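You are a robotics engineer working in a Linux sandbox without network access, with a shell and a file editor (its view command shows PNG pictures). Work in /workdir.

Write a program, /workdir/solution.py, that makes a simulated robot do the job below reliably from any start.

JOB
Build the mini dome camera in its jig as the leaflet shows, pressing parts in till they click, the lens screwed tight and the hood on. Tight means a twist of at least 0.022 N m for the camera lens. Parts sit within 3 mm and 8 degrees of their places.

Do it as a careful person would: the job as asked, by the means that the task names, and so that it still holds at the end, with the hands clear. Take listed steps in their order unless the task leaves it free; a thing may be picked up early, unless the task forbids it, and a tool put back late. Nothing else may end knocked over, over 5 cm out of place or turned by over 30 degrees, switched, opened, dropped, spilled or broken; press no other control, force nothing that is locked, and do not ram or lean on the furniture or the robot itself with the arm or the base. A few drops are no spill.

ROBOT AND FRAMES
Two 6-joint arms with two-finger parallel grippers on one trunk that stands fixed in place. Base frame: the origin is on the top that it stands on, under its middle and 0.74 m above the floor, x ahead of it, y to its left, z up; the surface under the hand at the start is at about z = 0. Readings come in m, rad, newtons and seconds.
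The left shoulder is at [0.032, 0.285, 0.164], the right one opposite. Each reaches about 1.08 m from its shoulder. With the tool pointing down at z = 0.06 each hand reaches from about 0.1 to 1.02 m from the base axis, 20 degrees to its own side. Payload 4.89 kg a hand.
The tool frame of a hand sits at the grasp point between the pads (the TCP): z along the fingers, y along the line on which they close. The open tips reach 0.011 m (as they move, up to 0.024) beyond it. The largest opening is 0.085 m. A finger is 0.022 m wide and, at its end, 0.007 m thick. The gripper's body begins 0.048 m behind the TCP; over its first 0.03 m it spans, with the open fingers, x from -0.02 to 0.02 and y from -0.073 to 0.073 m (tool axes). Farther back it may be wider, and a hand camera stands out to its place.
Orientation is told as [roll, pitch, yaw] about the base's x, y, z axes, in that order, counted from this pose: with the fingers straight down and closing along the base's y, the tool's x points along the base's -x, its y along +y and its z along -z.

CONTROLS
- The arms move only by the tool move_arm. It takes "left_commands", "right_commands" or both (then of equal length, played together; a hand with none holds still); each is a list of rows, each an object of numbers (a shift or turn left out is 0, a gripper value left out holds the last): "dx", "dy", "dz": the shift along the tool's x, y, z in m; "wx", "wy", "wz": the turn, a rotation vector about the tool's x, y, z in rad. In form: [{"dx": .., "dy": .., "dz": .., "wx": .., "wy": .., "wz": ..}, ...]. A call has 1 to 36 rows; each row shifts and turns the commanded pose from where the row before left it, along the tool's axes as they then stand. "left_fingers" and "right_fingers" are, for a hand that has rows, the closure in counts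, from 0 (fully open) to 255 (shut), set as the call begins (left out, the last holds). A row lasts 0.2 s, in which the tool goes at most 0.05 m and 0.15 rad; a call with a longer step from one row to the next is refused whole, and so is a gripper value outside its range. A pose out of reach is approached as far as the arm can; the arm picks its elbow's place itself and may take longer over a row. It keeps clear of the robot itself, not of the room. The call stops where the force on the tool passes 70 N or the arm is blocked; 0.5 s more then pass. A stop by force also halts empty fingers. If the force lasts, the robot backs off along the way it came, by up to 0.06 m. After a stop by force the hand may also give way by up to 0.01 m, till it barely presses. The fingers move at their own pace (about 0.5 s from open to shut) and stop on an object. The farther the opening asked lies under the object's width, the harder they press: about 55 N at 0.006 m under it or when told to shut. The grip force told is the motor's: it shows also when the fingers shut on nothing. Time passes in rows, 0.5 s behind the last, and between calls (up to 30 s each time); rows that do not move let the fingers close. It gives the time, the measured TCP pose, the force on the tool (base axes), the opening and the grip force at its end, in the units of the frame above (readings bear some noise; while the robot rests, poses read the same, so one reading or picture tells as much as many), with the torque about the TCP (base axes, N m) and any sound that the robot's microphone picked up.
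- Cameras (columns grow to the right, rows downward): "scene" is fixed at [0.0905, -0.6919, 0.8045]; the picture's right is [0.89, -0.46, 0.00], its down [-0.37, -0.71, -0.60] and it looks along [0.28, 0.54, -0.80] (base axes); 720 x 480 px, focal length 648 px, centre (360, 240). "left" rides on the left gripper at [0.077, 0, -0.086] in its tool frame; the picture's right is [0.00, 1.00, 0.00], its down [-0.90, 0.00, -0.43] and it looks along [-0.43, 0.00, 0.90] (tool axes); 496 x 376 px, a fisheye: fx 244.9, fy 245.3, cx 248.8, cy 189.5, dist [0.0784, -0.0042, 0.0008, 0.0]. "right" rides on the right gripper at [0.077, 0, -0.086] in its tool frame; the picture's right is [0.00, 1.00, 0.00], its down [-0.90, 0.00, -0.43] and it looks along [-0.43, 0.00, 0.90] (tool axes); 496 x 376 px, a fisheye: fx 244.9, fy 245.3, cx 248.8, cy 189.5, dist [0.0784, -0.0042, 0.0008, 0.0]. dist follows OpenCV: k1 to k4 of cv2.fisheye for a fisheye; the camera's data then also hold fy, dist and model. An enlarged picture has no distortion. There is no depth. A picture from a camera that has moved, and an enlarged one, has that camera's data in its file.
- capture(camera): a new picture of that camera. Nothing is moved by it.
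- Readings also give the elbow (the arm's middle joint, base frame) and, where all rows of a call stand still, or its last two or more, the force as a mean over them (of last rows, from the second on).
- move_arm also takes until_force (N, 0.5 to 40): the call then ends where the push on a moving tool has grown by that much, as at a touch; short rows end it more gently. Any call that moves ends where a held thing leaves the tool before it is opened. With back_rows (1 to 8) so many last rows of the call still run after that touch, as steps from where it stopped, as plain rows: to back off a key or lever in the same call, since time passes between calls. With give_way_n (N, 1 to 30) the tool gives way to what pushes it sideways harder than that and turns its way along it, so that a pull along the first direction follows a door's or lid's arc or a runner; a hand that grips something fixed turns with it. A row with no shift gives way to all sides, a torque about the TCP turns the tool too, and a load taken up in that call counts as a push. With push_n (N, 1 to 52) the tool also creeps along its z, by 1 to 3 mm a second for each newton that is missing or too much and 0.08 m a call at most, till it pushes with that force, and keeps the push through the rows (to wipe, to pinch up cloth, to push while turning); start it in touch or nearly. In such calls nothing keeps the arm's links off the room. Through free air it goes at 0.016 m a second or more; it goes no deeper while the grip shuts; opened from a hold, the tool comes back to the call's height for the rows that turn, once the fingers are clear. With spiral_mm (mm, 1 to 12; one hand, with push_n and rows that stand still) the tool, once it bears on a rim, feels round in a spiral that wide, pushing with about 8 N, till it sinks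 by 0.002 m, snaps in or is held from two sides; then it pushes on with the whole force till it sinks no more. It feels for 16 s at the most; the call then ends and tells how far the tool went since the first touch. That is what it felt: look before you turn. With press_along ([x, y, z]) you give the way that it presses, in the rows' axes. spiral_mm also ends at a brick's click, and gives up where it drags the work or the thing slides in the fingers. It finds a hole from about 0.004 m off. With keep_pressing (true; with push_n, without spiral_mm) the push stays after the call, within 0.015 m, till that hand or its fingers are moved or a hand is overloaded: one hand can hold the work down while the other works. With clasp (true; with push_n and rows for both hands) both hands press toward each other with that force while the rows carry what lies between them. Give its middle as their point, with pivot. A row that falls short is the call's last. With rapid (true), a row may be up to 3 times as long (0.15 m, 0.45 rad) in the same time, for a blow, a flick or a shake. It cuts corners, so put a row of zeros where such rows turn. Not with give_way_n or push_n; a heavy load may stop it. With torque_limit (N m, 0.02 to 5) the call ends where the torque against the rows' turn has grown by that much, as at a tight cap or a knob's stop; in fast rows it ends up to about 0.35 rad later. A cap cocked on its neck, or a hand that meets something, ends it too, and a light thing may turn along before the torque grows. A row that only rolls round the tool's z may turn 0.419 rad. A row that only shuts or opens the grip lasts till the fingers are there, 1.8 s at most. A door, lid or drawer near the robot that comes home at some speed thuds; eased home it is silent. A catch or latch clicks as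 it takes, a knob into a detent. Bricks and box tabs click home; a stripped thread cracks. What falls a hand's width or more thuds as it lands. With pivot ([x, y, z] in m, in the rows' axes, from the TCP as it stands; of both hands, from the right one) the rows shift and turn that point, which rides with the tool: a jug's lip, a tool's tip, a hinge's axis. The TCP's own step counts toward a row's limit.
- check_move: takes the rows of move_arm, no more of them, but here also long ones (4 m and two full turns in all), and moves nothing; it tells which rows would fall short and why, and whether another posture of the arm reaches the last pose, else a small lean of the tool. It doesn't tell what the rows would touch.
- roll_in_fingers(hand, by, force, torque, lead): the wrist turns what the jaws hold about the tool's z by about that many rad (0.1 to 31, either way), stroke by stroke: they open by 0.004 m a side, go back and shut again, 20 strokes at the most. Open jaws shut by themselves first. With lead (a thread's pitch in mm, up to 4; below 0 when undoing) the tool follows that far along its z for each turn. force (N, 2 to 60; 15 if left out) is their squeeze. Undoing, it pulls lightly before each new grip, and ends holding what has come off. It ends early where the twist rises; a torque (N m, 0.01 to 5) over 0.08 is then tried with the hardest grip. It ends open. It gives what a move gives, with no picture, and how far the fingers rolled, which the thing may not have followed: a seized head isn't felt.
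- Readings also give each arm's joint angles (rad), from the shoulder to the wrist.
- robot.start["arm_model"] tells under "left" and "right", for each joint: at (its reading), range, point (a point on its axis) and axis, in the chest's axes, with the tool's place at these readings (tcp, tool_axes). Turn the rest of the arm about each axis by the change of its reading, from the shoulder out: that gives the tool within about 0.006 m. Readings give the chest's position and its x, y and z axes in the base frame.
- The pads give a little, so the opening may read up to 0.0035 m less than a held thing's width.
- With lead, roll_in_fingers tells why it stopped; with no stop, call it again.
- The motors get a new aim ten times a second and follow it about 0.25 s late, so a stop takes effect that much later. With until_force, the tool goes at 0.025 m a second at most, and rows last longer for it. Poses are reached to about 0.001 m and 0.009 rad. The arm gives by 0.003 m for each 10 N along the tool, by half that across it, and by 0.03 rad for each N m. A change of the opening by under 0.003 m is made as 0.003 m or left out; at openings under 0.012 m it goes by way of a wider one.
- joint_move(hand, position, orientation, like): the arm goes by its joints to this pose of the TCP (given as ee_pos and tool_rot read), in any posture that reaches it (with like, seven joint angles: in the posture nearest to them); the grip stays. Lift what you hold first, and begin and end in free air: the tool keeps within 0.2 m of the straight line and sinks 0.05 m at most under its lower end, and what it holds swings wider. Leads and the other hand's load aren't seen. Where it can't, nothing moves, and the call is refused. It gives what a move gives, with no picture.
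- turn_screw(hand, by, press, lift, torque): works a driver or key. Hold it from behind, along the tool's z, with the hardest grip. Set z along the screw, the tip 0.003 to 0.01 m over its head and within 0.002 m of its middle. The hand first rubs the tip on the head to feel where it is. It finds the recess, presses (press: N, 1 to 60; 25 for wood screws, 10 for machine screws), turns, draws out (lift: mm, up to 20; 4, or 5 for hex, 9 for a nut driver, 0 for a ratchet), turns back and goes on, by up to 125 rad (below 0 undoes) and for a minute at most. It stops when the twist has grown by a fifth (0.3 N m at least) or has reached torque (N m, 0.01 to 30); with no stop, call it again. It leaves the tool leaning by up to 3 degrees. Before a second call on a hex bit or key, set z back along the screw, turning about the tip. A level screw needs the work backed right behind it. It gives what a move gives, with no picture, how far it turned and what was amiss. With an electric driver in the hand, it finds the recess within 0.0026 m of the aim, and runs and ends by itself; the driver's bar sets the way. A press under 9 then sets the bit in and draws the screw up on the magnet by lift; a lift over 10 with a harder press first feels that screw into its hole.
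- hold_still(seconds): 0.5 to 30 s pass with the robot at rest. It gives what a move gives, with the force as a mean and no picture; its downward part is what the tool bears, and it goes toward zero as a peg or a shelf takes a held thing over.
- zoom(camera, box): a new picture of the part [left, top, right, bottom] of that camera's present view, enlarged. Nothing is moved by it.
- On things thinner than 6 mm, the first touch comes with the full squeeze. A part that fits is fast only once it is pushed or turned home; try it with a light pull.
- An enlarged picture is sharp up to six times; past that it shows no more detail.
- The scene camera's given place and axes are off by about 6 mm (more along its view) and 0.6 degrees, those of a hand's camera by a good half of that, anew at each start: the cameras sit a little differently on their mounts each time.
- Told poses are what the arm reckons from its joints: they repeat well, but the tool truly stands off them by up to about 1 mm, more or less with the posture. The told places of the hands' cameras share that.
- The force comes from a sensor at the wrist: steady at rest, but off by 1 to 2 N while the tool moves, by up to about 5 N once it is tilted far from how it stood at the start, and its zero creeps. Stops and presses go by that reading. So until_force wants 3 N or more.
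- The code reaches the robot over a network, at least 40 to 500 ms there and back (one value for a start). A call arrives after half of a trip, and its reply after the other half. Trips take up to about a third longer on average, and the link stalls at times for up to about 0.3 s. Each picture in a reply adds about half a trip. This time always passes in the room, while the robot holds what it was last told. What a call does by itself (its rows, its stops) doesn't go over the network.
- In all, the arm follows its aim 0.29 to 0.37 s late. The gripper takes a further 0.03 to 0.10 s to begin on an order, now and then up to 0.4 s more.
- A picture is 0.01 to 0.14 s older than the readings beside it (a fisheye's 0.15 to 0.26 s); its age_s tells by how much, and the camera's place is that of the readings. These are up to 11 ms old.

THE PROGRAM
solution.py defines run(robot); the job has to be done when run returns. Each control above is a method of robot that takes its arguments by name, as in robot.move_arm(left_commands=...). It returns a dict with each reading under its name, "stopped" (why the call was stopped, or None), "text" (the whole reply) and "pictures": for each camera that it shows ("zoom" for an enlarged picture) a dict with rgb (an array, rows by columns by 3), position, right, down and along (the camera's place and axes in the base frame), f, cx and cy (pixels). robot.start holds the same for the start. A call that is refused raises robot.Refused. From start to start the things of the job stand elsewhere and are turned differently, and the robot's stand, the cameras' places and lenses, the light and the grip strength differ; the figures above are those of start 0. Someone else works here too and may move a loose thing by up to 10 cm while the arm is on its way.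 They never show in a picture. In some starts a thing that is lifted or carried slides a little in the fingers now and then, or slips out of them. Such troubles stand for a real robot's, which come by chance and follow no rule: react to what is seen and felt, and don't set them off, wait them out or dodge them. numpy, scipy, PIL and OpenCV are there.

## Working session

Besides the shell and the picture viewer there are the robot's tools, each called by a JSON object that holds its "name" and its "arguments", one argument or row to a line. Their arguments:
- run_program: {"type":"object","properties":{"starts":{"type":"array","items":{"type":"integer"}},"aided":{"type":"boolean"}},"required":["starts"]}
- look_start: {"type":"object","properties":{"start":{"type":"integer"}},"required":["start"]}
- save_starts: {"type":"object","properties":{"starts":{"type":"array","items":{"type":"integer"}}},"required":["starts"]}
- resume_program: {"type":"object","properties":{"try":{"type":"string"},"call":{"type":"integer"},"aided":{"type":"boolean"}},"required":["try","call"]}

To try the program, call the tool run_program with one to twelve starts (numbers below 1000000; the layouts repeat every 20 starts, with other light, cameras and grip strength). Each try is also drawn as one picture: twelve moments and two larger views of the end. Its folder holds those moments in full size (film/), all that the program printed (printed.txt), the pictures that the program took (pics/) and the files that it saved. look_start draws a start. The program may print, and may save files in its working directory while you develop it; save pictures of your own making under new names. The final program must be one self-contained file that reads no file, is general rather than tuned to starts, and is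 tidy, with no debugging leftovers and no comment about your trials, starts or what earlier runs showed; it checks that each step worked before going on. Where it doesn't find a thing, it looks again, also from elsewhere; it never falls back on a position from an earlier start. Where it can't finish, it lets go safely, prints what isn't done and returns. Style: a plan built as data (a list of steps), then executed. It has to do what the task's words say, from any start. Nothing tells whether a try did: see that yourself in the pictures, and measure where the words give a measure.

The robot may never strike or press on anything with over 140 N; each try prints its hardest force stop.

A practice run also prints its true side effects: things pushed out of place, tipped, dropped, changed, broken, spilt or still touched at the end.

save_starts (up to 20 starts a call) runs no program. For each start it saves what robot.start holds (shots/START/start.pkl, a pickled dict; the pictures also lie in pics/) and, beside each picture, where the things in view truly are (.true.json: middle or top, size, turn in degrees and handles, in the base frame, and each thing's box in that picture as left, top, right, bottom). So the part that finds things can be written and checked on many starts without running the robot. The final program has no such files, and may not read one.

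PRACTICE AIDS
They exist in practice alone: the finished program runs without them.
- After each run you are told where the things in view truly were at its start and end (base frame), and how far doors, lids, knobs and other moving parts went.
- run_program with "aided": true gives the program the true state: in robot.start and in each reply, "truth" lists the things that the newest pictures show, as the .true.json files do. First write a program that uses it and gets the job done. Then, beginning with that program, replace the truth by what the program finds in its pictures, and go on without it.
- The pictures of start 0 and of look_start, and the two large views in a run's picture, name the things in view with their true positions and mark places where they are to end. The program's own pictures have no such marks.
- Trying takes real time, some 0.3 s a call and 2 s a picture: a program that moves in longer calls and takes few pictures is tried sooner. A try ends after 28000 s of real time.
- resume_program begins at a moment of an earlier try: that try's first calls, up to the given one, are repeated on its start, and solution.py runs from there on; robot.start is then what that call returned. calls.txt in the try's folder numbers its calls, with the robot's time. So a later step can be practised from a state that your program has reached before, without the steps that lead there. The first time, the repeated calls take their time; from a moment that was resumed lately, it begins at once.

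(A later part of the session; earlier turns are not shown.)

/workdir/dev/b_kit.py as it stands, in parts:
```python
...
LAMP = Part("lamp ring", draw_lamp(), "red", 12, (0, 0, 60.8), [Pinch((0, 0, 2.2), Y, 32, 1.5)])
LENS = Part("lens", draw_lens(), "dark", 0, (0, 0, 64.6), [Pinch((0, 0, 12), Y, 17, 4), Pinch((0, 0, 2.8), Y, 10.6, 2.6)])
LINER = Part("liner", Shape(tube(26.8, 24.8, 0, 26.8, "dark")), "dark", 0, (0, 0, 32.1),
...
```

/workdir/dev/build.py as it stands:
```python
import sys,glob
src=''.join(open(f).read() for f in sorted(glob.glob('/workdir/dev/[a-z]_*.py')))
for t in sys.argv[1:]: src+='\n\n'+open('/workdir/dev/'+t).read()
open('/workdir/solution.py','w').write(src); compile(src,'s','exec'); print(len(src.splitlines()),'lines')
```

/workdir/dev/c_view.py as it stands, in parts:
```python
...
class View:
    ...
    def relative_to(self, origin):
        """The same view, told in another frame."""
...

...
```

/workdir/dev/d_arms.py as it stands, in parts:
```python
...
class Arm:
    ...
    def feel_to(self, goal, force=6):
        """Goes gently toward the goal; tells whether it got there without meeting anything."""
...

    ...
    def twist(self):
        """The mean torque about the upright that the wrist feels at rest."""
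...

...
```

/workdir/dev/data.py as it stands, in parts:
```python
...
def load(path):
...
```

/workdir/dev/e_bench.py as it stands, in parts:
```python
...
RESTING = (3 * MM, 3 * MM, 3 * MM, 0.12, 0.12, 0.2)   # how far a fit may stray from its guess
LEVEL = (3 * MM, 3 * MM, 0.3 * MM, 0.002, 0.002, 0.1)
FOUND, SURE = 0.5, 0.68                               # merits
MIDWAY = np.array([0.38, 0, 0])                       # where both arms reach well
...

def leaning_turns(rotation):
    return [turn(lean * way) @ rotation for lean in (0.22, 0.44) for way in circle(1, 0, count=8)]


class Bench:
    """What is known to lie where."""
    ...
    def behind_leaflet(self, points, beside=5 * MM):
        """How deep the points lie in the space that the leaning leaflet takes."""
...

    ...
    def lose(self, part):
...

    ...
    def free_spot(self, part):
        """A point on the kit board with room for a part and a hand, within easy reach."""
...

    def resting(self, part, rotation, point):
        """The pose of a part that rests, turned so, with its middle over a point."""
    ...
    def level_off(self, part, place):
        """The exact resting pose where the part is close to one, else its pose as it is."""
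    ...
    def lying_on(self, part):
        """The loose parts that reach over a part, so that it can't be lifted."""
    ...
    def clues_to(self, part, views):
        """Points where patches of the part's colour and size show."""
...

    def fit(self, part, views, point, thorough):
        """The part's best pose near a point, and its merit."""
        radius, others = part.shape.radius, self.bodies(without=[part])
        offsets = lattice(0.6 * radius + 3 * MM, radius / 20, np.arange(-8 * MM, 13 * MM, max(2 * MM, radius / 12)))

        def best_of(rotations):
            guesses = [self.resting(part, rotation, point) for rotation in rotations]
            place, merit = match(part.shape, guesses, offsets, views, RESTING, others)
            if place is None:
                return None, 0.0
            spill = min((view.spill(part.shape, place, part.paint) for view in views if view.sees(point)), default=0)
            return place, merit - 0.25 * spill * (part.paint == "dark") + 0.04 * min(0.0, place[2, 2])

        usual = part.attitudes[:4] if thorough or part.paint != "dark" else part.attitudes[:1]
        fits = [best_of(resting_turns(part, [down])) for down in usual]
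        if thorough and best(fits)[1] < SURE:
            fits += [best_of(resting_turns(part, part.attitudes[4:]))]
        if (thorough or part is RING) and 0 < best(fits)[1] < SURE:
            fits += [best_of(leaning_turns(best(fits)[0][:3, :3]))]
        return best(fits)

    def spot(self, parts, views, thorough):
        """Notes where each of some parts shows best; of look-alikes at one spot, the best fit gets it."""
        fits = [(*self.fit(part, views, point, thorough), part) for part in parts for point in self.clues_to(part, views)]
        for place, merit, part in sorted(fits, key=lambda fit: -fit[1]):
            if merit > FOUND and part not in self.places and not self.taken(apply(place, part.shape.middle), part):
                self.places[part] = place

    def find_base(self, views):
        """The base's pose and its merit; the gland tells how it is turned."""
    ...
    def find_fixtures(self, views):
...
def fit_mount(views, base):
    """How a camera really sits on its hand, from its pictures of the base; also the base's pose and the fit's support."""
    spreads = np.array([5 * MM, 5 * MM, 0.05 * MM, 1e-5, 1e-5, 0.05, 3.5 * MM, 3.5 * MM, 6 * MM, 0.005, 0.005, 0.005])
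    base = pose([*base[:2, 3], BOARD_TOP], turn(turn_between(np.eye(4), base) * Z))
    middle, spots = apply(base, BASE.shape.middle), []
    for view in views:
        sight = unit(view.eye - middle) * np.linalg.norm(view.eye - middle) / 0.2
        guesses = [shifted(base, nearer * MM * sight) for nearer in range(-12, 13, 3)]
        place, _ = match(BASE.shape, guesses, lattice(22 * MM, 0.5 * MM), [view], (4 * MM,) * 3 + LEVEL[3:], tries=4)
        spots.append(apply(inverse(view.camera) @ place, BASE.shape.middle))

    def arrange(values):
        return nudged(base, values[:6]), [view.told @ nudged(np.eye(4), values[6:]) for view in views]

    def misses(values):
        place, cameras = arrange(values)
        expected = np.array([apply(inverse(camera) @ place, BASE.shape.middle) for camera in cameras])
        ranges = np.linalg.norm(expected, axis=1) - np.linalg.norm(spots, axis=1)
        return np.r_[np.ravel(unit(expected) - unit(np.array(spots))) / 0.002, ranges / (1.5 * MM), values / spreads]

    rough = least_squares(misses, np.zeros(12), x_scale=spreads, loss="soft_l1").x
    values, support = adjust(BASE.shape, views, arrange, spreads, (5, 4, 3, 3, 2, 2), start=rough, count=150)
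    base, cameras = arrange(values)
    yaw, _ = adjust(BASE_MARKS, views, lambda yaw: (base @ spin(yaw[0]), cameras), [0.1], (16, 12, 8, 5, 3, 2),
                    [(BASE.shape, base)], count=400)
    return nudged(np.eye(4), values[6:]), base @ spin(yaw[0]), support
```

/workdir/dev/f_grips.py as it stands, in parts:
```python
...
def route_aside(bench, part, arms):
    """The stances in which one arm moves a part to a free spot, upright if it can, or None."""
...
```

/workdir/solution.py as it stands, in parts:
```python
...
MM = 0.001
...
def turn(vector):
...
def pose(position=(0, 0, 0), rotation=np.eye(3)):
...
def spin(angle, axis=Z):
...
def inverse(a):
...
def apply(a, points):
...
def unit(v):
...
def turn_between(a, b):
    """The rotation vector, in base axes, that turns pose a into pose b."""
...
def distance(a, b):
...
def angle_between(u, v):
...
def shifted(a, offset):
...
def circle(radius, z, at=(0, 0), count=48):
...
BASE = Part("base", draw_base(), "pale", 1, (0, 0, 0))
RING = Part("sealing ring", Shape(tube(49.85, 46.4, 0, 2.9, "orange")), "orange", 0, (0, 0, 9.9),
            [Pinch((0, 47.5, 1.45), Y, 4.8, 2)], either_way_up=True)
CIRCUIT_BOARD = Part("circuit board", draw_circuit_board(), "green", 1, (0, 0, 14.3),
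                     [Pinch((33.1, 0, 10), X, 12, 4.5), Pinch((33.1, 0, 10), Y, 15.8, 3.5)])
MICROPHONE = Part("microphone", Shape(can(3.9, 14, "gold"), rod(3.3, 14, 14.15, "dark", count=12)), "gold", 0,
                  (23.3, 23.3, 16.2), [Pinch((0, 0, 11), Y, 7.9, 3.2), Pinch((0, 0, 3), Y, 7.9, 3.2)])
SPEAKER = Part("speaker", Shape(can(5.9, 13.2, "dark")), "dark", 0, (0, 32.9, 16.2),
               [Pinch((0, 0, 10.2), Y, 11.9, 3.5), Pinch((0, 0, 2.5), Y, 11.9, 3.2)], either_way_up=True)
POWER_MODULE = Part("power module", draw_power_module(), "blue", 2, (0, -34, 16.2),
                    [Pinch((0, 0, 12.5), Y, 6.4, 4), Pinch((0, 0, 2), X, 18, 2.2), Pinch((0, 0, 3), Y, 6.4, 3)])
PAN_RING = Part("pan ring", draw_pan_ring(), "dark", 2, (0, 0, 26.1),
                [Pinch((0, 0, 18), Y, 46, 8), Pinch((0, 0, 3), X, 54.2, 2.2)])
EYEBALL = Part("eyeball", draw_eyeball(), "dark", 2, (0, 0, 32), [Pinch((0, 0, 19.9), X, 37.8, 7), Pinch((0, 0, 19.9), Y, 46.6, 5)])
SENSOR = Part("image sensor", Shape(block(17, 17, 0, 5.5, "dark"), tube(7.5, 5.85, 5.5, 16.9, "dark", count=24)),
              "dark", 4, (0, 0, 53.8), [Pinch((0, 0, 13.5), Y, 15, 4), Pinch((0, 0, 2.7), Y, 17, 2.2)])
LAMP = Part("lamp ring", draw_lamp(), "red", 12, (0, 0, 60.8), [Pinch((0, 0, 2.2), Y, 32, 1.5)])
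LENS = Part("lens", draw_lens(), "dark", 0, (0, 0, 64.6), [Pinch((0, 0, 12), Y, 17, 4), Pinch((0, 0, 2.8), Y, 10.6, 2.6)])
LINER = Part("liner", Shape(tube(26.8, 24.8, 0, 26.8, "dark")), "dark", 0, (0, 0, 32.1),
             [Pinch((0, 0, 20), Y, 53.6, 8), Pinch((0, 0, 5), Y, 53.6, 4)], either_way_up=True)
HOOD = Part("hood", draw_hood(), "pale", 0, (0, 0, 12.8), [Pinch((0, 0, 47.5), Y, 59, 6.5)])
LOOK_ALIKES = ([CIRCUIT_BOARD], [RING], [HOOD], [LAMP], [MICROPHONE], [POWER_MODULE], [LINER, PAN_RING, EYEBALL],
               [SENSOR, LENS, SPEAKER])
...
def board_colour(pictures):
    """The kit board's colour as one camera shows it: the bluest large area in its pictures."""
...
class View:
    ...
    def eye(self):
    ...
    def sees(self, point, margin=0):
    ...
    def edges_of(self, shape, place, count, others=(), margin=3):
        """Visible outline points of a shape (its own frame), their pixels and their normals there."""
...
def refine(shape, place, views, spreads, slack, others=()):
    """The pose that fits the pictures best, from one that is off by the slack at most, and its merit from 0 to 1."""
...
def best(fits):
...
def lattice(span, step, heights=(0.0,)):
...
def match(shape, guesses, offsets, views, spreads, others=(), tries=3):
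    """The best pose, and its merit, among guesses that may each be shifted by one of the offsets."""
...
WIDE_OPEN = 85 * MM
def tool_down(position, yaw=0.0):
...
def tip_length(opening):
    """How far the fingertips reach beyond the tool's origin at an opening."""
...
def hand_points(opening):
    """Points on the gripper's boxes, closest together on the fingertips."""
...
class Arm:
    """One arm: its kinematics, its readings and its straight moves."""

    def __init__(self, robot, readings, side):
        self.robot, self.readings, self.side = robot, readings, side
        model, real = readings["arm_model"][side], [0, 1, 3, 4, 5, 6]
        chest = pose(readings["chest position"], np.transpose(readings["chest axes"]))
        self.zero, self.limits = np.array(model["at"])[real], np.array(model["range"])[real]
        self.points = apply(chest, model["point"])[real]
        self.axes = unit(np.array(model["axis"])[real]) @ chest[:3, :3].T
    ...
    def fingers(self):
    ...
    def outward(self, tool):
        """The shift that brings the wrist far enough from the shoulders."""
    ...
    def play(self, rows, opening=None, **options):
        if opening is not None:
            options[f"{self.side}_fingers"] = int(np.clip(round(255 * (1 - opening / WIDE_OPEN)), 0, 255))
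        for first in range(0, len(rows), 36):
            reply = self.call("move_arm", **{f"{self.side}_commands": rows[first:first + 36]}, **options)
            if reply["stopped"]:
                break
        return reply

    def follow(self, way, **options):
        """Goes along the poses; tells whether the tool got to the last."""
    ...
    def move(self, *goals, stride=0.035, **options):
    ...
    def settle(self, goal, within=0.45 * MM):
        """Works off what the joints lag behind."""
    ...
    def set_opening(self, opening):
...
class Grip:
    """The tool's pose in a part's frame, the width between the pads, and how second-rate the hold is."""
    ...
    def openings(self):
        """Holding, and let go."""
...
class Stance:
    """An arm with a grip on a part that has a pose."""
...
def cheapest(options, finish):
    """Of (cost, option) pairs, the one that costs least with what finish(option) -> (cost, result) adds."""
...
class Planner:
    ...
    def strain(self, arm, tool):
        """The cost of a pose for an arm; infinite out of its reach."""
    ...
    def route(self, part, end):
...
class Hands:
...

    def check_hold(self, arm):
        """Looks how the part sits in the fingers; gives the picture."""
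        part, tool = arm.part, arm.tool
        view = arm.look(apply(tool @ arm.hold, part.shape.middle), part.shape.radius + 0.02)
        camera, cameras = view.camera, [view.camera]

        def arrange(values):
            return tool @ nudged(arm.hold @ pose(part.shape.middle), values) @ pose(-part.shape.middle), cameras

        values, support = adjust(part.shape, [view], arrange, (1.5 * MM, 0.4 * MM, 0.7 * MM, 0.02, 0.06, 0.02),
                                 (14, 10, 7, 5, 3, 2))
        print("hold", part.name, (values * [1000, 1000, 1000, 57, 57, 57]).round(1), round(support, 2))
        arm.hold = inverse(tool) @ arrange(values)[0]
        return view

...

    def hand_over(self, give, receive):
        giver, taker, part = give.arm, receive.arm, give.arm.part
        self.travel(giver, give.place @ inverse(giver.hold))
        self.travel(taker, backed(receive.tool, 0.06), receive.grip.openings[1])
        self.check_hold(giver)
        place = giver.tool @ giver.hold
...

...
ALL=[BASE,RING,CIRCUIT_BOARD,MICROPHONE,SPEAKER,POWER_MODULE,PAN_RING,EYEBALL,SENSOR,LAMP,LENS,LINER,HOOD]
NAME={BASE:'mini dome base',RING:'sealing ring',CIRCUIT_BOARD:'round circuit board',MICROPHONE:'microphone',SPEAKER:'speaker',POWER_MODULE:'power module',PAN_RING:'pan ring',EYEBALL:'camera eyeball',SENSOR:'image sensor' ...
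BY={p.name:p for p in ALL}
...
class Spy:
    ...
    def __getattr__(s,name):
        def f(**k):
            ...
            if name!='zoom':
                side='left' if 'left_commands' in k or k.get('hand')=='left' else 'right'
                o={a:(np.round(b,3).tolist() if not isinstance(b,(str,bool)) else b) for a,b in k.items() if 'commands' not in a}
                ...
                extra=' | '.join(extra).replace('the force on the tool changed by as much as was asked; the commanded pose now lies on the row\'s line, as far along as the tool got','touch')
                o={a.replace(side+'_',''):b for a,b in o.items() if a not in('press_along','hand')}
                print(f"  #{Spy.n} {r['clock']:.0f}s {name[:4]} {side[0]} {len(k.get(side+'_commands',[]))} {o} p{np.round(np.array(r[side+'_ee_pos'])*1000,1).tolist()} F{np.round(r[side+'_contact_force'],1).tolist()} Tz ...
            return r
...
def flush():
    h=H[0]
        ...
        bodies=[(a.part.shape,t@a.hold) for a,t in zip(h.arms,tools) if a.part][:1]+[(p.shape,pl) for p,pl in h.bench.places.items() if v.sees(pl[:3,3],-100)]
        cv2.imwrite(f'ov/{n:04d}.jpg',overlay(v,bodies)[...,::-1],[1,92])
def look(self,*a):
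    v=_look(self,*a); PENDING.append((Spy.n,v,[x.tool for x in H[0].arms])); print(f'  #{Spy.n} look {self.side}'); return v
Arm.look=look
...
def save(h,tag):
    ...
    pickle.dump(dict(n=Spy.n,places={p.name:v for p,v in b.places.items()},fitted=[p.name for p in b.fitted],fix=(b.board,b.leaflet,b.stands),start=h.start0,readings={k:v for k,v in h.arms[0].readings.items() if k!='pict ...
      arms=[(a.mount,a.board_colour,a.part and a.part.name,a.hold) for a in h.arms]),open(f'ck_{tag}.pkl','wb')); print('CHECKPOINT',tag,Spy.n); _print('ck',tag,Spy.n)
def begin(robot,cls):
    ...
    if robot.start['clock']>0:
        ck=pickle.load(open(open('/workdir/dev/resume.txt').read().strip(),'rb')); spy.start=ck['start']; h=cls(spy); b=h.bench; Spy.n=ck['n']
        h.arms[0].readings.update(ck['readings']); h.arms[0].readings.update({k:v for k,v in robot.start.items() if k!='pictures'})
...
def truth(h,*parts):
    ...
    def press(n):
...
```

```bash
cd /workdir/dev; cat > g_job.py <<'E'


# ---------------------------------------------------------------- looking for parts

CLEAR = 0.11          # hands and what they hold travel above this height
STAND_OFF = 0.085     # a hand looks from this far back before it takes a part
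SURVEYS = (           # for each look over the bench: the hands' x, the left hand's stops in y, the right hand's
    (0.42, (0.36, 0.15), (-0.48, -0.27, -0.06)),
    (0.46, (0.66, 0.46, 0.26, 0.05), (-0.68, -0.38, -0.16)),
    (0.64, (0.55, 0.33, 0.11), (-0.55, -0.33, -0.11)),
)


class Setback(Exception):
    """A step went wrong and has to be begun again."""


def backed(tool, by):
    return tool @ pose(-by * Z)


class Scout:
    """Moves the hands over the bench and finds things with their cameras."""

    def __init__(self, robot):
        self.readings = dict(robot.start, clicks=0)
        self.arms = [Arm(robot, self.readings, side) for side in ("left", "right")]
        self.bench = Bench()
        self.surveys = cycle(SURVEYS)

    def check_grip(self, arm):
        part = arm.part
        if part and arm.opening < max(1.5 * MM, arm.grip.width - 5.5 * MM):
            self.bench.last_seen[part] = apply(arm.tool @ arm.hold, part.shape.middle) * [1, 1, 0]
            arm.part = None
            raise Setback(f"the {part.name} slipped out of the fingers")

    def travel(self, arm, goal, opening=None):
        """Goes up, across and down, over the parts and clear of the leaflet and the shoulders."""
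        points = hand_points(round(arm.opening, 2))
        if arm.part:
            points = np.vstack([points, apply(arm.hold, arm.part.shape.corners)])
        for height in np.arange(CLEAR, 0.35, 0.04):
            ends = [shifted(end, max(0.0, height - apply(end, points)[:, 2].min()) * Z) for end in (arm.tool, goal)]
            way = arm.way([*ends, goal])
            way[1:-1] = [shifted(tool, arm.outward(tool)) for tool in way[1:-1]]
            if self.bench.leaflet is None or all(self.bench.behind_leaflet(apply(tool, points)).max() < -4 * MM for tool in way):
                break
        arrived = arm.follow(way, opening=opening)
        self.check_grip(arm)
        if not arrived:
            raise Setback(f"the {arm.side} arm didn't get through")

    def park(self, arm):
        spot = tool_down([0.6, 0.35 * arm.sign, 0.5])
        if distance(arm.tool, spot) > 0.02:
            self.travel(arm, spot)

    def lead(self, arm):
        """Gives one arm the bench to itself."""
        self.park(self.arms[arm is self.arms[0]])

    def survey(self):
        """For each arm, pictures of its half of the bench; each time from other places."""
        x, *stops = next(self.surveys)
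        views = {arm: [] for arm in self.arms}
        for arm, line in zip(self.arms, stops):
            self.lead(arm)
            for y in line:
                self.travel(arm, tool_down([x, y, 0.36]), WIDE_OPEN)
                views[arm] += [arm.look([x + ahead, y, 0], 0.135) for ahead in (-0.17, 0.03)]
        return views

    def set_up(self):
        """Finds the base and the parts, and learns how each hand's camera sits."""
        views = self.survey()
        for arm in self.arms:
            arm.board_colour = board_colour([view.rgb for view in views[arm]])
            for view in views[arm]:
                view.board_colour = arm.board_colour
        everything = sum(views.values(), [])
        base, _ = self.bench.find_base(everything)
        if base is None:
            raise Setback("the base is nowhere to be seen")
        for arm in self.arms[::-1]:
            base = self.calibrate(arm, base)
            for view in views[arm]:
                view.camera = view.told @ arm.mount
        self.bench.places[BASE] = base
        self.bench.find_fixtures(everything)
        for thorough in (False, True):
            for parts in LOOK_ALIKES:
                self.bench.spot(parts, everything, thorough)

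    def calibrate(self, arm, base):
        self.lead(arm)
        middle, views = base[:3, 3], []
        level = min(np.arange(-1.5, 1.5, 0.1), key=lambda yaw: strain(arm, tool_down(middle + 0.2 * Z, yaw)))
        for height, yaw, radius in ((0.29, 0, 0.1), (0.117, -2, 0.075), (0.117, 0, 0.075), (0.117, 2, 0.075)):
            self.travel(arm, tool_down(middle + height * Z, level + yaw))
            views.append(arm.look(middle, radius))
        mount, base, support = fit_mount(views, base)
        if support < 0.62:
            raise Setback(f"the {arm.side} camera doesn't show the base clearly")
        arm.mount = mount
        return base

    def viewpoints(self, arm, point, back, along):
        """Two tool poses from which the arm's camera sees a point from different sides, best along a direction."""
        options, chosen = [], []
        for lean, way, yaw in product((0, 0.25, 0.5), circle(1, 0, count=8), np.arange(-2.5, 3, 0.5)):
            tool = backed(pose(point, turn(lean * way) @ tool_down(point, yaw)[:3, :3]), back)
            points = apply(tool, hand_points(WIDE_OPEN))
            if (lean or way[0] == 1) and points[:, 2].min() > 0.095 and self.bench.behind_leaflet(points).max() < -0.015:
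                options.append((tool, unit(apply(tool, arm.camera_on_tool[:3, 3]) - point)))
        for _ in range(2):
            costs = [(abs(angle_between(sight, Z) - 0.5) + 0.1 * tool[0, 0] + 0.2 * angle_between(tool[:3, 2], -Z)
                      + sum(2 * max(0.0, 0.8 - angle_between(sight, before)) for _, before in chosen)
                      + 1.5 * (1 - abs(sight @ along)), (tool, sight)) for tool, sight in options]
            view = cheapest(costs, lambda option: (strain(arm, option[0]), option))[1]
            chosen += [view] if view else []
        return [tool for tool, _ in chosen]

    def views_of(self, point, radius, arm=None, back=0.115, along=np.zeros(3)):
        arm = arm or self.arms[int(point[1] < self.bench.places[BASE][1, 3] + 0.02)]
        self.lead(arm)
        views = []
        for tool in self.viewpoints(arm, point, back, along):
            self.travel(arm, tool, WIDE_OPEN)
            views.append(arm.look(point, radius))
        return views

    def identify(self, part, point):
        """Looks closely at a point, and notes the exact pose of the part, or of a look-alike, that lies there."""
        bench = self.bench
        kin = [each for parts in LOOK_ALIKES if part in parts for each in parts if each not in bench.fitted]
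        here = {each: bench.places[each] for each in kin
                if each in bench.places and np.linalg.norm(bench.middle(each) - point) < each.shape.radius}
        for each in here:
            bench.lose(each)
        axis = here[part][:3, 2] * [1, 1, 0] if part is MICROPHONE and here else np.zeros(3)
        views = self.views_of(point, part.shape.radius + 0.025, along=axis)
        fits = {part: bench.fit(part, views, point, True, here.get(part))}
        if fits[part][1] < SURE:
            fits.update({each: bench.fit(each, views, point, True, here.get(each)) for each in kin if each is not part})
        winner = max(fits, key=lambda each: fits[each][1] + 0.05 * (each is part))
        if fits[winner][1] > FOUND:
            if winner in bench.places:
                bench.last_seen[part] = bench.middle(winner)
            bench.places[winner] = bench.level_off(winner, fits[winner][0])

    def search(self, part):
        """Looks for a part round where it was last or else all over the bench, and closely at what resembles it."""
        bench = self.bench
        kin = [each for parts in LOOK_ALIKES if part in parts for each in parts if each not in bench.fitted]
        if part in bench.last_seen:
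            views, doubles = self.views_of(bench.last_seen.pop(part), 0.14, back=0.28), []
        else:
            views, doubles = sum(self.survey().values(), []), [bench.middle(each) for each in kin if each in bench.places]
        bench.spot(kin, views, True)
        points = [bench.middle(part)] if part in bench.places else []
        for point in [*points, *bench.clues_to(part, views)[:4], *doubles]:
            self.identify(part, point)
            if part in bench.places:
                return
        bench.last_seen.pop(part, None)

    def locate(self, part):
        """Finds a loose part's exact pose."""
        if part in self.bench.places:
            self.identify(part, self.bench.middle(part))
        for _ in range(2):
            if part not in self.bench.places:
                self.search(part)
        if part not in self.bench.places:
            raise Setback(f"the {part.name} is nowhere to be seen")


# ---------------------------------------------------------------- handling parts

class Hands(Scout):
    """Takes parts, passes them on and sets them down."""

    def close_on(self, stance, part):
        """From just behind a stance, moves in and shuts the fingers on the part."""
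        arm, grip, tool = stance.arm, stance.grip, stance.tool
        near = backed(tool, 12 * MM)
        if arm.feel_to(near, 8):
            arm.settle(near)
            arm.feel_to(tool)
        if distance(arm.tool, tool) < 2.5 * MM:
            arm.set_opening(max(0.0, grip.width - 7 * MM))
            if max(1.5 * MM, grip.width - 4.5 * MM) < arm.opening < grip.width + 2 * MM:
                hold = inverse(arm.tool) @ stance.place
                arm.part, arm.grip, arm.hold = part, grip, shifted(hold, (inverse(grip.tool) - hold)[1, 3] * Y)
                return
        self.withdraw(arm, grip.openings[1])
        raise Setback(f"the fingers didn't get round the {part.name}")

    def withdraw(self, arm, opening):
        arm.set_opening(opening)
        arm.part = None
        arm.play([{"dz": -0.016}] * 4)

    def take(self, stance, part):
        arm, bench = stance.arm, self.bench
        self.lead(arm)
        self.travel(arm, backed(stance.tool, STAND_OFF), stance.grip.openings[1])
        view = arm.look(bench.middle(part), part.shape.radius + 0.02)
        place, merit = match(part.shape, [stance.place], lattice(3 * MM, 0.5 * MM), [view], UNMOVED, bench.bodies(without=[part]))
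        if merit < GLIMPSED:
            raise Setback(f"the {part.name} isn't where it was")
        self.close_on(Stance(arm, stance.grip, place), part)
        del bench.places[part]
        arm.move(shifted(arm.tool, 0.04 * Z), stride=0.008)
        self.check_grip(arm)

    def check_hold(self, arm):
        """Looks how the part sits in the fingers."""
        part, shape = arm.part, arm.part.shape
        view = arm.look(apply(arm.tool @ arm.hold, shape.middle), shape.radius + 0.02).relative_to(arm.tool)
        self.check_grip(arm)
        steady = refine(shape, arm.hold, [view], (1.5 * MM, 0.4 * MM, 0.7 * MM, 0.01, 0.015, 0.01), 2 * MM)
        pads = pose((tip_length(arm.opening) - 3 * MM) * Z)
        swung = [pads @ spin(angle, Y) @ inverse(pads) @ arm.hold for angle in np.arange(-0.45, 0.46, 0.09)]
        slid, merit = match(shape, swung, lattice(6 * MM, 0.5 * MM)[:, [0, 2, 1]], [view], (3 * MM, 0.4 * MM, 2 * MM, 0.02, 0.1, 0.02))
        arm.hold, merit = best([steady, (slid, merit - 0.07)])
        if merit < GLIMPSED:
            raise Setback(f"the {part.name} doesn't sit in the fingers as it should")

    def hand_over(self, give, receive):
        giver, taker, part = give.arm, receive.arm, give.arm.part
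        self.travel(giver, give.place @ inverse(giver.hold))
        self.travel(taker, backed(receive.tool, 0.06), receive.grip.openings[1])
        self.check_hold(giver)
        place = giver.tool @ giver.hold
        view = taker.look(apply(place, part.shape.middle), part.shape.radius + 0.02)
        view.bodies.append(giver.fingers)
        seen, _ = refine(part.shape, place, [view], (MM, MM, MM, 0.02, 0.02, 0.02), 2.5 * MM)
        self.close_on(Stance(taker, receive.grip, seen @ inverse(give.place) @ receive.place), part)
        self.withdraw(giver, give.grip.openings[1])
        self.park(giver)

    def set_down(self, arm, tool):
        """Lowers what the hand holds until it rests, with the tool at about this pose, and lets go."""
        self.travel(arm, shifted(tool, 15 * MM * Z))
        arm.feel_to(shifted(tool, -3 * MM * Z), 4)
        self.bench.places[arm.part] = arm.tool @ arm.hold
        self.withdraw(arm, arm.grip.openings[1])

    def free_hands(self):
        """Sets whatever is still in a hand on a free spot."""
        for arm in self.arms:
            self.check_grip(arm)
            if arm.part:
                self.lead(arm)
                spot, shape = self.bench.free_spot(arm.part), arm.part.shape
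                lowest = max(tip_length(arm.opening), apply(arm.hold, shape.corners)[:, 2].max())
                offset = apply(arm.hold, shape.middle) * [1, 1, 0] + lowest * Z
                tools = [tool_down(spot, yaw) @ pose(-offset) for yaw in np.arange(-1.5, 1.6, 0.5)]
                self.set_down(arm, min(tools, key=lambda tool: strain(arm, tool)))

    def set_aside(self, part):
        """Moves a part whose pose is known to a free spot; tells whether there is a way to."""
        stances = route_aside(self.bench, part, self.arms)
        if stances:
            self.take(stances[0], part)
            self.set_down(stances[1].arm, stances[1].place @ inverse(stances[1].arm.hold))
        return bool(stances)

    def fetch(self, part, end):
        """Gets the part into the hand that can set it at the end; gives the stance in which to do so."""
        self.locate(part)
        for other in list(self.bench.lying_on(part)):
            self.locate(other)
            if other in self.bench.lying_on(part) and self.set_aside(other):
                self.locate(part)
        stances = route(self.bench, part, end, self.arms)
        if (not stances or angle_between(stances[-1].tool[:3, 2], -Z) > 0.3) and self.set_aside(part):
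            self.locate(part)
            stances = route(self.bench, part, end, self.arms)
        if not stances:
            raise Setback(f"no grip on the {part.name} is free")
        self.take(stances[0], part)
        if len(stances) > 2:
            self.hand_over(*stances[1:3])
        return stances[-1]
E
cat > h_assembly.py <<'E'


# ---------------------------------------------------------------- building the camera

ATTEMPTS = 8          # at each step
TIGHT = 0.04          # the twist on the lens, in N m, with a margin for the wrist sensor's noise
PITCH = 0.5 * MM      # of the lens's thread


@dataclass(frozen=True)
class Step:
    """How a part goes in. Heights are in mm above its seat, forces in N."""
    part: Part
    finish: str           # the Builder's method that makes it fast or checks it
    clear: float          # above this height it can touch nothing
    mouth: float          # here it enters what guides it
    drop: float = 0.0     # it is let go here and falls the rest of the way, or else
    pushes: tuple = ()    # it is pushed home with these forces
    thumb: tuple = ()     # the height on it, and the opening, at which fingertips can press it


class Builder(Hands):
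    """Fits parts to the base."""

    def __init__(self, robot):
        super().__init__(robot)
        self.fitter = None      # the arm that set the last part in
        self.clicks_due = 0     # clicks, less pops, that are heard if all that is fitted holds

    @property
    def clicked(self):
        return self.readings["clicks"] >= self.clicks_due

    def check_base(self, arm):
        """Looks where exactly the base stands, as seen from this hand in this posture."""
        bench = self.bench
        mark = CIRCUIT_BOARD if CIRCUIT_BOARD in bench.fitted and arm.part is not HOOD else BASE
        view = arm.look(bench.middle(mark), mark.shape.radius + 5 * MM)
        held = [(arm.part.shape, arm.tool @ arm.hold)] if arm.part else []
        place, _ = refine(mark.shape, bench.places[mark], [view], UNMOVED, 2.5 * MM, bench.bodies(without=[mark]) + held)
        change = place @ inverse(bench.places[mark])
        for part in bench.fitted:
            bench.places[part] = change @ bench.places[part]

    def insert(self, step):
        """Fetches the part and sets it into its seat."""
        part, bench = step.part, self.bench
        lift = pose((step.drop + 1.1) * MM * Z) if step.drop else np.eye(4)
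        stance = self.fetch(part, bench.places[BASE] @ part.seat @ lift)
        arm, seat = stance.arm, inverse(bench.places[BASE]) @ stance.place @ inverse(lift)

        def tool_at(height):
            return shifted(bench.places[BASE] @ seat, height * MM * Z) @ inverse(arm.hold)

        def height():
            return (arm.tool @ arm.hold - bench.places[BASE] @ seat)[2, 3] / MM

        self.clicks_due = self.readings["clicks"] + bool(step.thumb)
        self.travel(arm, tool_at(step.clear + 7))
        for _ in range(3):
            self.check_hold(arm)
            self.check_base(arm)
            arm.move(tool_at(step.clear + 5))
            if arm.feel_to(tool_at(step.mouth + 2), 4):
                arm.settle(tool_at(step.mouth + 2))
                arm.feel_to(tool_at(step.drop or -2), 4)
            self.check_grip(arm)
            if not step.drop and height() > 2.3 and not (step.thumb and self.clicked):
                arm.press(10, rows=5, spiral_mm=3)
            if height() < (step.drop + 1.5 if step.drop else 2.9):
                break
            arm.move(shifted(arm.tool, (step.clear + 7 - height()) * MM * Z), stride=0.008)
        else:
            raise Setback(f"the {part.name} doesn't go into its seat")
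        for force in step.pushes:
            if not (step.thumb and self.clicked):
                arm.press(force)
        self.withdraw(arm, arm.grip.openings[1])
        self.fitter, bench.places[part] = arm, bench.places[BASE] @ seat
        bench.fitted.append(part)

    def inspect(self, step):
        """Looks whether the part lies in its seat; if not, it counts as loose again."""
        part, bench = step.part, self.bench
        seat, others = bench.places[part], bench.bodies(without=[part])
        views = self.views_of(bench.middle(part), max(0.03, part.shape.radius + 0.012), self.fitter)
        seated = refine(part.shape, seat, views, (MM, MM, MM, 0.015, 0.015, 0.1), 2 * MM, others)
        guesses = [pose(seat[:3, 3], rotation) for rotation in [seat[:3, :3], *leaning_turns(seat[:3, :3], (0.1, 0.3))]]
        astray, merit = match(part.shape, guesses, lattice(8 * MM, MM, np.arange(0, step.mouth + 4, 2) * MM), views, RESTING, others)
        place, merit = best([seated, (astray, merit - 0.06)])
        if merit < GLIMPSED or distance(place, seat) > 2.5 * MM + step.drop * MM / 4 or angle_between(place[:3, 2], Z) > 0.06:
            bench.fitted.remove(part)
            bench.places[part] = place
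            raise Setback(f"the {part.name} doesn't lie in its seat")

    def over_axis(self, arm, point, opening, yaws):
        """The upright tool pose, at the easiest of some yaws, that has the fingertips at a point."""
        return min((tool_down(point + tip_length(opening) * Z, yaw) for yaw in yaws), key=lambda tool: strain(arm, tool))

    def click(self, step):
        """Presses the part with the fingertips, ever harder, till it clicks."""
        if self.clicked:
            return
        arm, (height, opening) = self.fitter, MM * np.array(step.thumb)
        yaws = turn_between(np.eye(4), self.bench.places[BASE])[2] + np.pi / 4 * np.array([-3, -1, 1, 3])
        tool = self.over_axis(arm, apply(self.bench.places[step.part], height * Z), opening, yaws)
        self.lead(arm)
        self.travel(arm, shifted(tool, 45 * MM * Z), opening)
        if arm.feel_to(shifted(tool, 5 * MM * Z)):
            arm.settle(shifted(tool, 5 * MM * Z))
            arm.feel_to(shifted(tool, -2 * MM * Z), 4)
        if distance(arm.tool, tool) < 4 * MM:
            for force in (20, 30, 40, 52):
                if not self.clicked:
                    arm.press(force)
        arm.play([{"dz": -0.018}] * 3, opening and opening + 4 * MM)
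        if not self.clicked:
            self.inspect(step)
            raise Setback(f"the {step.part.name} hasn't clicked")

    def screw(self, step):
        """Turns the lens in, stroke by stroke and with a light grip, till its twist is felt."""
        self.inspect(step)
        arm, loose, firm, rows = self.fitter, 25 * MM, 14.5 * MM, 34
        level = self.over_axis(arm, apply(self.bench.places[LENS], 7.5 * MM * Z), firm, np.arange(-1.5, 1.6, 0.25))
        start, pace = level @ spin(-0.7), 0.04
        self.travel(arm, shifted(start, 20 * MM * Z), loose)
        self.check_base(arm)
        start[:2, 3] = self.bench.places[LENS][:2, 3]
        for stroke in range(36):
            arm.feel_to(start)
            arm.settle(start)
            arm.set_opening(firm)
            if arm.opening < firm + MM:
                break
            push = {"push_n": 6} if stroke else {}
            stopped = arm.play([{"wz": pace, "dz": PITCH * pace / (2 * np.pi)}] * rows, torque_limit=TIGHT + 0.005, **push)["stopped"]
            strained = arm.twist() if stopped else None
            arm.set_opening(loose)
            if stopped and strained - arm.twist() > TIGHT:
                self.withdraw(arm, loose)
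                return
            arm.play([{"dz": -3 * MM}])
        self.withdraw(arm, loose)
        raise Setback("the lens doesn't get tight")

    def carry_out(self, step):
        self.free_hands()
        if BASE not in self.bench.places:
            self.set_up()
        if step.part not in self.bench.fitted:
            self.insert(step)
        getattr(self, step.finish)(step)

    def clear_away(self):
        self.free_hands()
        for arm in self.arms:
            self.park(arm)


PLAN = [
    Step(RING, "inspect", clear=8.5, mouth=8.5, drop=8.5),
    Step(CIRCUIT_BOARD, "click", clear=17, mouth=12, pushes=(6,), thumb=(2.8, 22)),
    Step(MICROPHONE, "click", clear=5, mouth=4, pushes=(18,), thumb=(14.1, 0)),
    Step(SPEAKER, "click", clear=5, mouth=4, pushes=(18,), thumb=(13.2, 0)),
    Step(POWER_MODULE, "click", clear=6, mouth=5, pushes=(18,), thumb=(17.1, 0)),
    Step(PAN_RING, "click", clear=8, mouth=5, pushes=(18,), thumb=(6, 0)),
    Step(EYEBALL, "click", clear=20, mouth=8.2, pushes=(18,), thumb=(28.8, 0)),
    Step(SENSOR, "click", clear=7, mouth=6, pushes=(18,), thumb=(16.9, 0)),
    Step(LAMP, "inspect", clear=11, mouth=11, pushes=(8,)),
    Step(LENS, "screw", clear=7, mouth=7, drop=4.5),
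    Step(LINER, "inspect", clear=50, mouth=25, pushes=(8,)),
    Step(HOOD, "click", clear=69, mouth=6, pushes=(20, 32), thumb=(37, 64)),
]


def persist(action, robot):
    """Begins an action again after each setback; tells whether it came to its end."""
    for _ in range(ATTEMPTS):
        try:
            action()
            return True
        except (Setback, robot.Refused) as setback:
            print(f"Setback: {setback}.")
    return False


def run(robot):
    builder = Builder(robot)
    for number, step in enumerate(PLAN):
        if not persist(lambda: builder.carry_out(step), robot):
            print("Not done:", ", ".join(later.part.name for later in PLAN[number:]))
            break
        print(f"The {step.part.name} is in.")
    persist(builder.clear_away, robot)
E
python3 - <<'E'
def sub(f,a,b,n=1):
    s=open(f).read(); assert s.count(a)>=1,(f,a); open(f,'w').write(s.replace(a,b,n))
sub('e_bench.py','''FOUND, SURE = 0.5, 0.68                               # merits''','''UNMOVED = (1.5 * MM, 1.5 * MM, 0.1 * MM, 0.001, 0.001, 0.02)
GLIMPSED, FOUND, SURE = 0.35, 0.5, 0.68               # merits''')
sub('e_bench.py','''def leaning_turns(rotation):
    return [turn(lean * way) @ rotation for lean in (0.22, 0.44) for way''','''def leaning_turns(rotation, leans=(0.22, 0.44)):
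    return [turn(lean * way) @ rotation for lean in leans for way''')
sub('e_bench.py','''    def fit(self, part, views, point, thorough):
        """The part's best pose near a point, and its merit."""''','''    def fit(self, part, views, point, thorough, believed=None):
        """The part's best pose near a point, and its merit."""''')
sub('e_bench.py','''        def best_of(rotations):
            guesses = [self.resting(part, rotation, point) for rotation in rotations]
''','''        def best_of(rotations, guesses=()):
            guesses = [*guesses, *(self.resting(part, rotation, point) for rotation in rotations)]
''')
sub('e_bench.py','''        if thorough and best(fits)[1] < SURE:
''','''        if believed is not None:
            fits += [best_of([], [believed])]
        if thorough and best(fits)[1] < SURE:
''')
sub('e_bench.py','''        """Notes where each of some parts shows best; of look-alikes at one spot, the best fit gets it."""
''','''        """Notes where each of the missing among some parts shows best; of look-alikes at one spot, the best fit gets it."""
        parts = [part for part in parts if part not in self.places]
''')
E
cat > tail_dev.py <<'E'
import pickle,json,os,time
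ALL=[BASE,RING,CIRCUIT_BOARD,MICROPHONE,SPEAKER,POWER_MODULE,PAN_RING,EYEBALL,SENSOR,LAMP,LENS,LINER,HOOD]
NAME={BASE:'mini dome base',RING:'sealing ring',CIRCUIT_BOARD:'round circuit board',MICROPHONE:'microphone',SPEAKER:'speaker',POWER_MODULE:'power module',PAN_RING:'pan ring',EYEBALL:'camera eyeball',SENSOR:'image sensor',LAMP:'infrared lamp ring',LENS:'camera lens',LINER:'dome liner',HOOD:'mini dome hood'}
BY={p.name:p for p in ALL}; SH={id(p.shape):p for p in ALL}
LOG=open('log.txt','w',buffering=1); _print=print
def print(*a): _print('>>',*a,file=LOG)
def log(*a): _print(*a,file=LOG)
class Spy:
    n=0; truth={}
    def __init__(s,robot): s.r=robot; s.start=robot.start; s.Refused=robot.Refused
    def __getattr__(s,name):
        def f(**k):
            Spy.n+=1; r=getattr(s.r,name)(**k)
            for t in r.get('truth',[]): Spy.truth[t['name']]=t
            if name=='zoom':
                if 'heard' in r['text']: log('  zoom heard',[l for l in r['text'].splitlines() if 'heard' in l])
            else:
                side='left' if 'left_commands' in k or k.get('hand')=='left' else 'right' if 'right_commands' in k else Spy.side
                Spy.side=side
                o={a:(np.round(b,3).tolist() if not isinstance(b,(str,bool)) else b) for a,b in k.items() if 'commands' not in a}
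                extra=[l for l in r['text'].splitlines() if not l.startswith(('left','right','chest','clock','truth'))]
                extra=' | '.join(extra).replace('the force on the tool changed by as much as was asked; the commanded pose now lies on the row\'s line, as far along as the tool got','touch').replace('; the commanded pose is now the measured one','')
                o=' '.join(f"{a.replace(side+'_','')}={b}" for a,b in o.items() if a not in('press_along','hand'))
                log(f"  #{Spy.n} {r['clock']:.0f}s {name[:4]} {side[0]} {len(k.get(side+'_commands',[]))} {o} p{np.round(np.array(r[side+'_ee_pos'])*1000,1).tolist()} F{np.round(r[side+'_contact_force'],1).tolist()} Tz{r[side+'_ft_torque'][2]} w{r[side+'_grip_width']*1000:.1f} g{r[side+'_gripper_force']:.0f}",('|| '+extra) if extra else '')
            return r
        return f
def overlay(view,bodies,gamma=0.7):
    im=(255*(view.rgb/255.)**gamma).astype(np.uint8)
    for k,(s,p) in enumerate(bodies):
        try: pts,pix,nr=view.edges_of(s,p,120,[b for j,b in enumerate(bodies) if j!=k])
        except Exception: continue
        for q in pix: cv2.circle(im,tuple(int(round((a-0.5)*16)) for a in q),12,[(0,255,0),(255,0,255),(255,255,0),(0,255,255)][k%4],-1,cv2.LINE_AA,4)
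    return im[::-1,::-1]
PENDING=[]; _look=Arm.look; os.makedirs('ov',exist_ok=True); H=[]; VIEWS=open('views.pkl','wb')
def flush():
    h=H[0]
    while PENDING:
        n,v,tools=PENDING.pop(0)
        bodies=[(a.part.shape,t@a.hold) for a,t in zip(h.arms,tools) if a.part][:1]+[(p.shape,pl) for p,pl in h.bench.places.items() if v.sees(pl[:3,3],-100)]
        cv2.imwrite(f'ov/{n:04d}.jpg',overlay(v,bodies)[...,::-1],[1,90])
def look(self,*a):
    v=_look(self,*a); h=H[0]; PENDING.append((Spy.n,v,[x.tool for x in h.arms])); log(f'  #{Spy.n} look {self.side}')
    pickle.dump(dict(n=Spy.n,side=self.side,told=v.told,mount=self.mount,f=v.focal,c=v.centre,png=cv2.imencode('.png',v.rgb)[1],colour=self.board_colour,tool=self.tool,opening=self.opening,point=a[0],
        held=self.part and (self.part.name,self.hold),places={p.name:x for p,x in h.bench.places.items()},fitted=[p.name for p in h.bench.fitted],truth=dict(Spy.truth)),VIEWS); VIEWS.flush()
    return v
Arm.look=look
def off(a,b):
    return (np.round((b-a)[:3,3]*1000,1).tolist(),np.degrees(turn_between(a,b)).round(1).tolist())
def tr(p):
    t=Spy.truth.get(NAME[p]); return t and (np.round(np.array(t['centre'])*1000,1).tolist(),t.get('yaw'),t.get('tilt'))
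STAGE=['']
def spy_on(name):
    f=globals()[name]
    def g(shape,first,*a,**k):
        STAGE.append(name)
        try: r=f(shape,first,*a,**k)
        finally: STAGE.pop()
        if STAGE[-1] in('take','check_hold','hand_over','check_base','inspect') and r[0] is not None:
            ref=first if name=='refine' else first[len(first)//2 if STAGE[-1]=='check_hold' else 0]; c=pose(shape.middle)
            log(f'   {STAGE[-1]} {name} {SH[id(shape)].name}',*off(ref@c,r[0]@c),round(r[1],2))
        return r
    globals()[name]=g
spy_on('refine'); spy_on('match')
_fm=fit_mount
def fit_mount(*a):
    r=_fm(*a); log('   mount',*off(np.eye(4),r[0]),'base',*off(np.eye(4),r[1]),round(r[2],2)); return r
_fit=Bench.fit
def fit(self,part,*a):
    STAGE.append('fit')
    try: r=_fit(self,part,*a)
    finally: STAGE.pop()
    if STAGE[-1]=='identify': log('   fit',part.name,r[0] is not None and (np.round(apply(r[0],part.shape.middle)*1000,1).tolist(),r[0][:3,2].round(2).tolist()),round(r[1],2),'truth',tr(part))
    return r
Bench.fit=fit
def wrap(cls,name):
    f=getattr(cls,name)
    def g(self,*a,**k):
        if name not in('check_hold','check_base'): log(name.upper(),*[getattr(x,'part',x).name for x in a if isinstance(x,(Part,Step))],*[f'{x.arm.side} w{x.grip.width*1000:.0f} c{x.grip.cost:.1f} tilt{np.degrees(angle_between(x.tool[:3,2],-Z)):.0f}' for x in a if isinstance(x,Stance)])
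        STAGE.append(name)
        try: return f(self,*a,**k)
        finally:
            STAGE.pop(); flush()
            if name=='set_up': log('   missing',[p.name for p in ALL if p not in self.bench.places])
    setattr(cls,name,g)
for n_ in('set_up','identify','search','take','check_hold','hand_over','set_down','check_base','insert','inspect','click','screw'): wrap(Builder,n_)
def save(h,tag):
    b=h.bench
    pickle.dump(dict(n=Spy.n,places={p.name:v for p,v in b.places.items()},fitted=[p.name for p in b.fitted],fix=(b.board,b.leaflet,b.stands),start=h.start0,readings={k:v for k,v in h.readings.items() if k!='pictures'},
      last={p.name:v for p,v in b.last_seen.items()},due=h.clicks_due,fitter=h.fitter and h.fitter.side,step=tag,
      arms=[(a.mount,a.board_colour,a.part and a.part.name,a.hold,a.grip and (a.grip.tool,a.grip.width)) for a in h.arms]),open(f'ck_{Spy.n}.pkl','wb')); log('CHECKPOINT',tag,Spy.n)
_carry=Builder.carry_out
def carry_out(self,step):
    if BASE in self.bench.places: save(self,step.part.name)
    _carry(self,step)
    if Spy.truth: log('   TRUE',step.part.name,tr(step.part),'base',tr(BASE))
Builder.carry_out=carry_out
_B=Builder
def Builder(robot):
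    global PLAN
    spy=robot
    if robot.start['clock']>0:
        ck=pickle.load(open(open('/workdir/dev/resume.txt').read().strip(),'rb')); now=robot.start; spy.start=ck['start']; h=_B(spy); b=h.bench; Spy.n=ck['n']
        h.readings.update(ck['readings']); h.readings.update({k:v for k,v in now.items() if k.startswith(('left_','right_'))})
        b.places={BY[k]:v for k,v in ck['places'].items()}; b.fitted=[BY[k] for k in ck['fitted']]; b.board,b.leaflet,b.stands=ck['fix']; b.last_seen={BY[k]:v for k,v in ck['last'].items()}
        h.clicks_due=ck['due']; h.fitter=ck['fitter'] and h.arms[ck['fitter']=='right']; next(h.surveys)
        for a,(m,c,p,ho,g) in zip(h.arms,ck['arms']): a.mount,a.board_colour,a.part,a.hold,a.grip=m,c,p and BY[p],ho,g and Grip(*g)
        del PLAN[:[s.part.name for s in PLAN].index(ck['step'])]
    else: h=_B(spy)
    h.start0=dict(spy.start); H.append(h); return h
_run=run
def run(robot):
    import traceback
    try: _run(Spy(robot))
    except Exception: log(traceback.format_exc()); _print('CRASH')
    _print(*[l[3:].strip() for l in open('log.txt') if l.startswith('>>') and not l.endswith('is in.\n')],'fitted',len(H[0].bench.fitted)-1)
E
python3 build.py tail_dev.py; python3 -m pyflakes ../solution.py 2>&1 | head
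```

```text
1817 lines
python3.13: No module named pyflakes
```

```bash
cd /workdir/dev; python3 - <<'E'
def sub(f,a,b,n=1):
    s=open(f).read(); assert s.count(a)>=1,(f,a); open(f,'w').write(s.replace(a,b,n))
sub('b_kit.py','(0, 0, 64.6)','(0, 0, 66.8)')
sub('h_assembly.py','clear=7, mouth=7, drop=4.5','clear=5, mouth=5, drop=2.3')
sub('h_assembly.py','7.5 * MM * Z','5.3 * MM * Z')
sub('h_assembly.py','2.5 * MM + step.drop * MM / 4','2.5 * MM')
E
python3 build.py tail_dev.py; cat > /tmp/names.py <<'E'
import ast,builtins,sys
src=open('/workdir/solution.py').read(); t=ast.parse(src)
import symtable
def walk(s,glob):
    for sym in s.get_symbols():
        if sym.is_global() and sym.is_referenced() and sym.get_name() not in glob and not hasattr(builtins,sym.get_name()): print('undefined',sym.get_name(),s.get_name())
    for c in s.get_children(): walk(c,glob)
top=symtable.symtable(src,'s','exec'); glob={s.get_name() for s in top.get_symbols() if s.is_assigned() or s.is_imported() or s.is_namespace()}
walk(top,glob)
import re
for n in sorted(glob|{x.name for x in ast.walk(t) if isinstance(x,ast.FunctionDef)}):
    if len(re.findall(r'\b'+n+r'\b',src))<2 and n not in('run','__init__'): print('unused',n)
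E
python3 /tmp/names.py; cp /tmp/names.py names.py
```

```text
1817 lines
unused __getattr__
unused json
```

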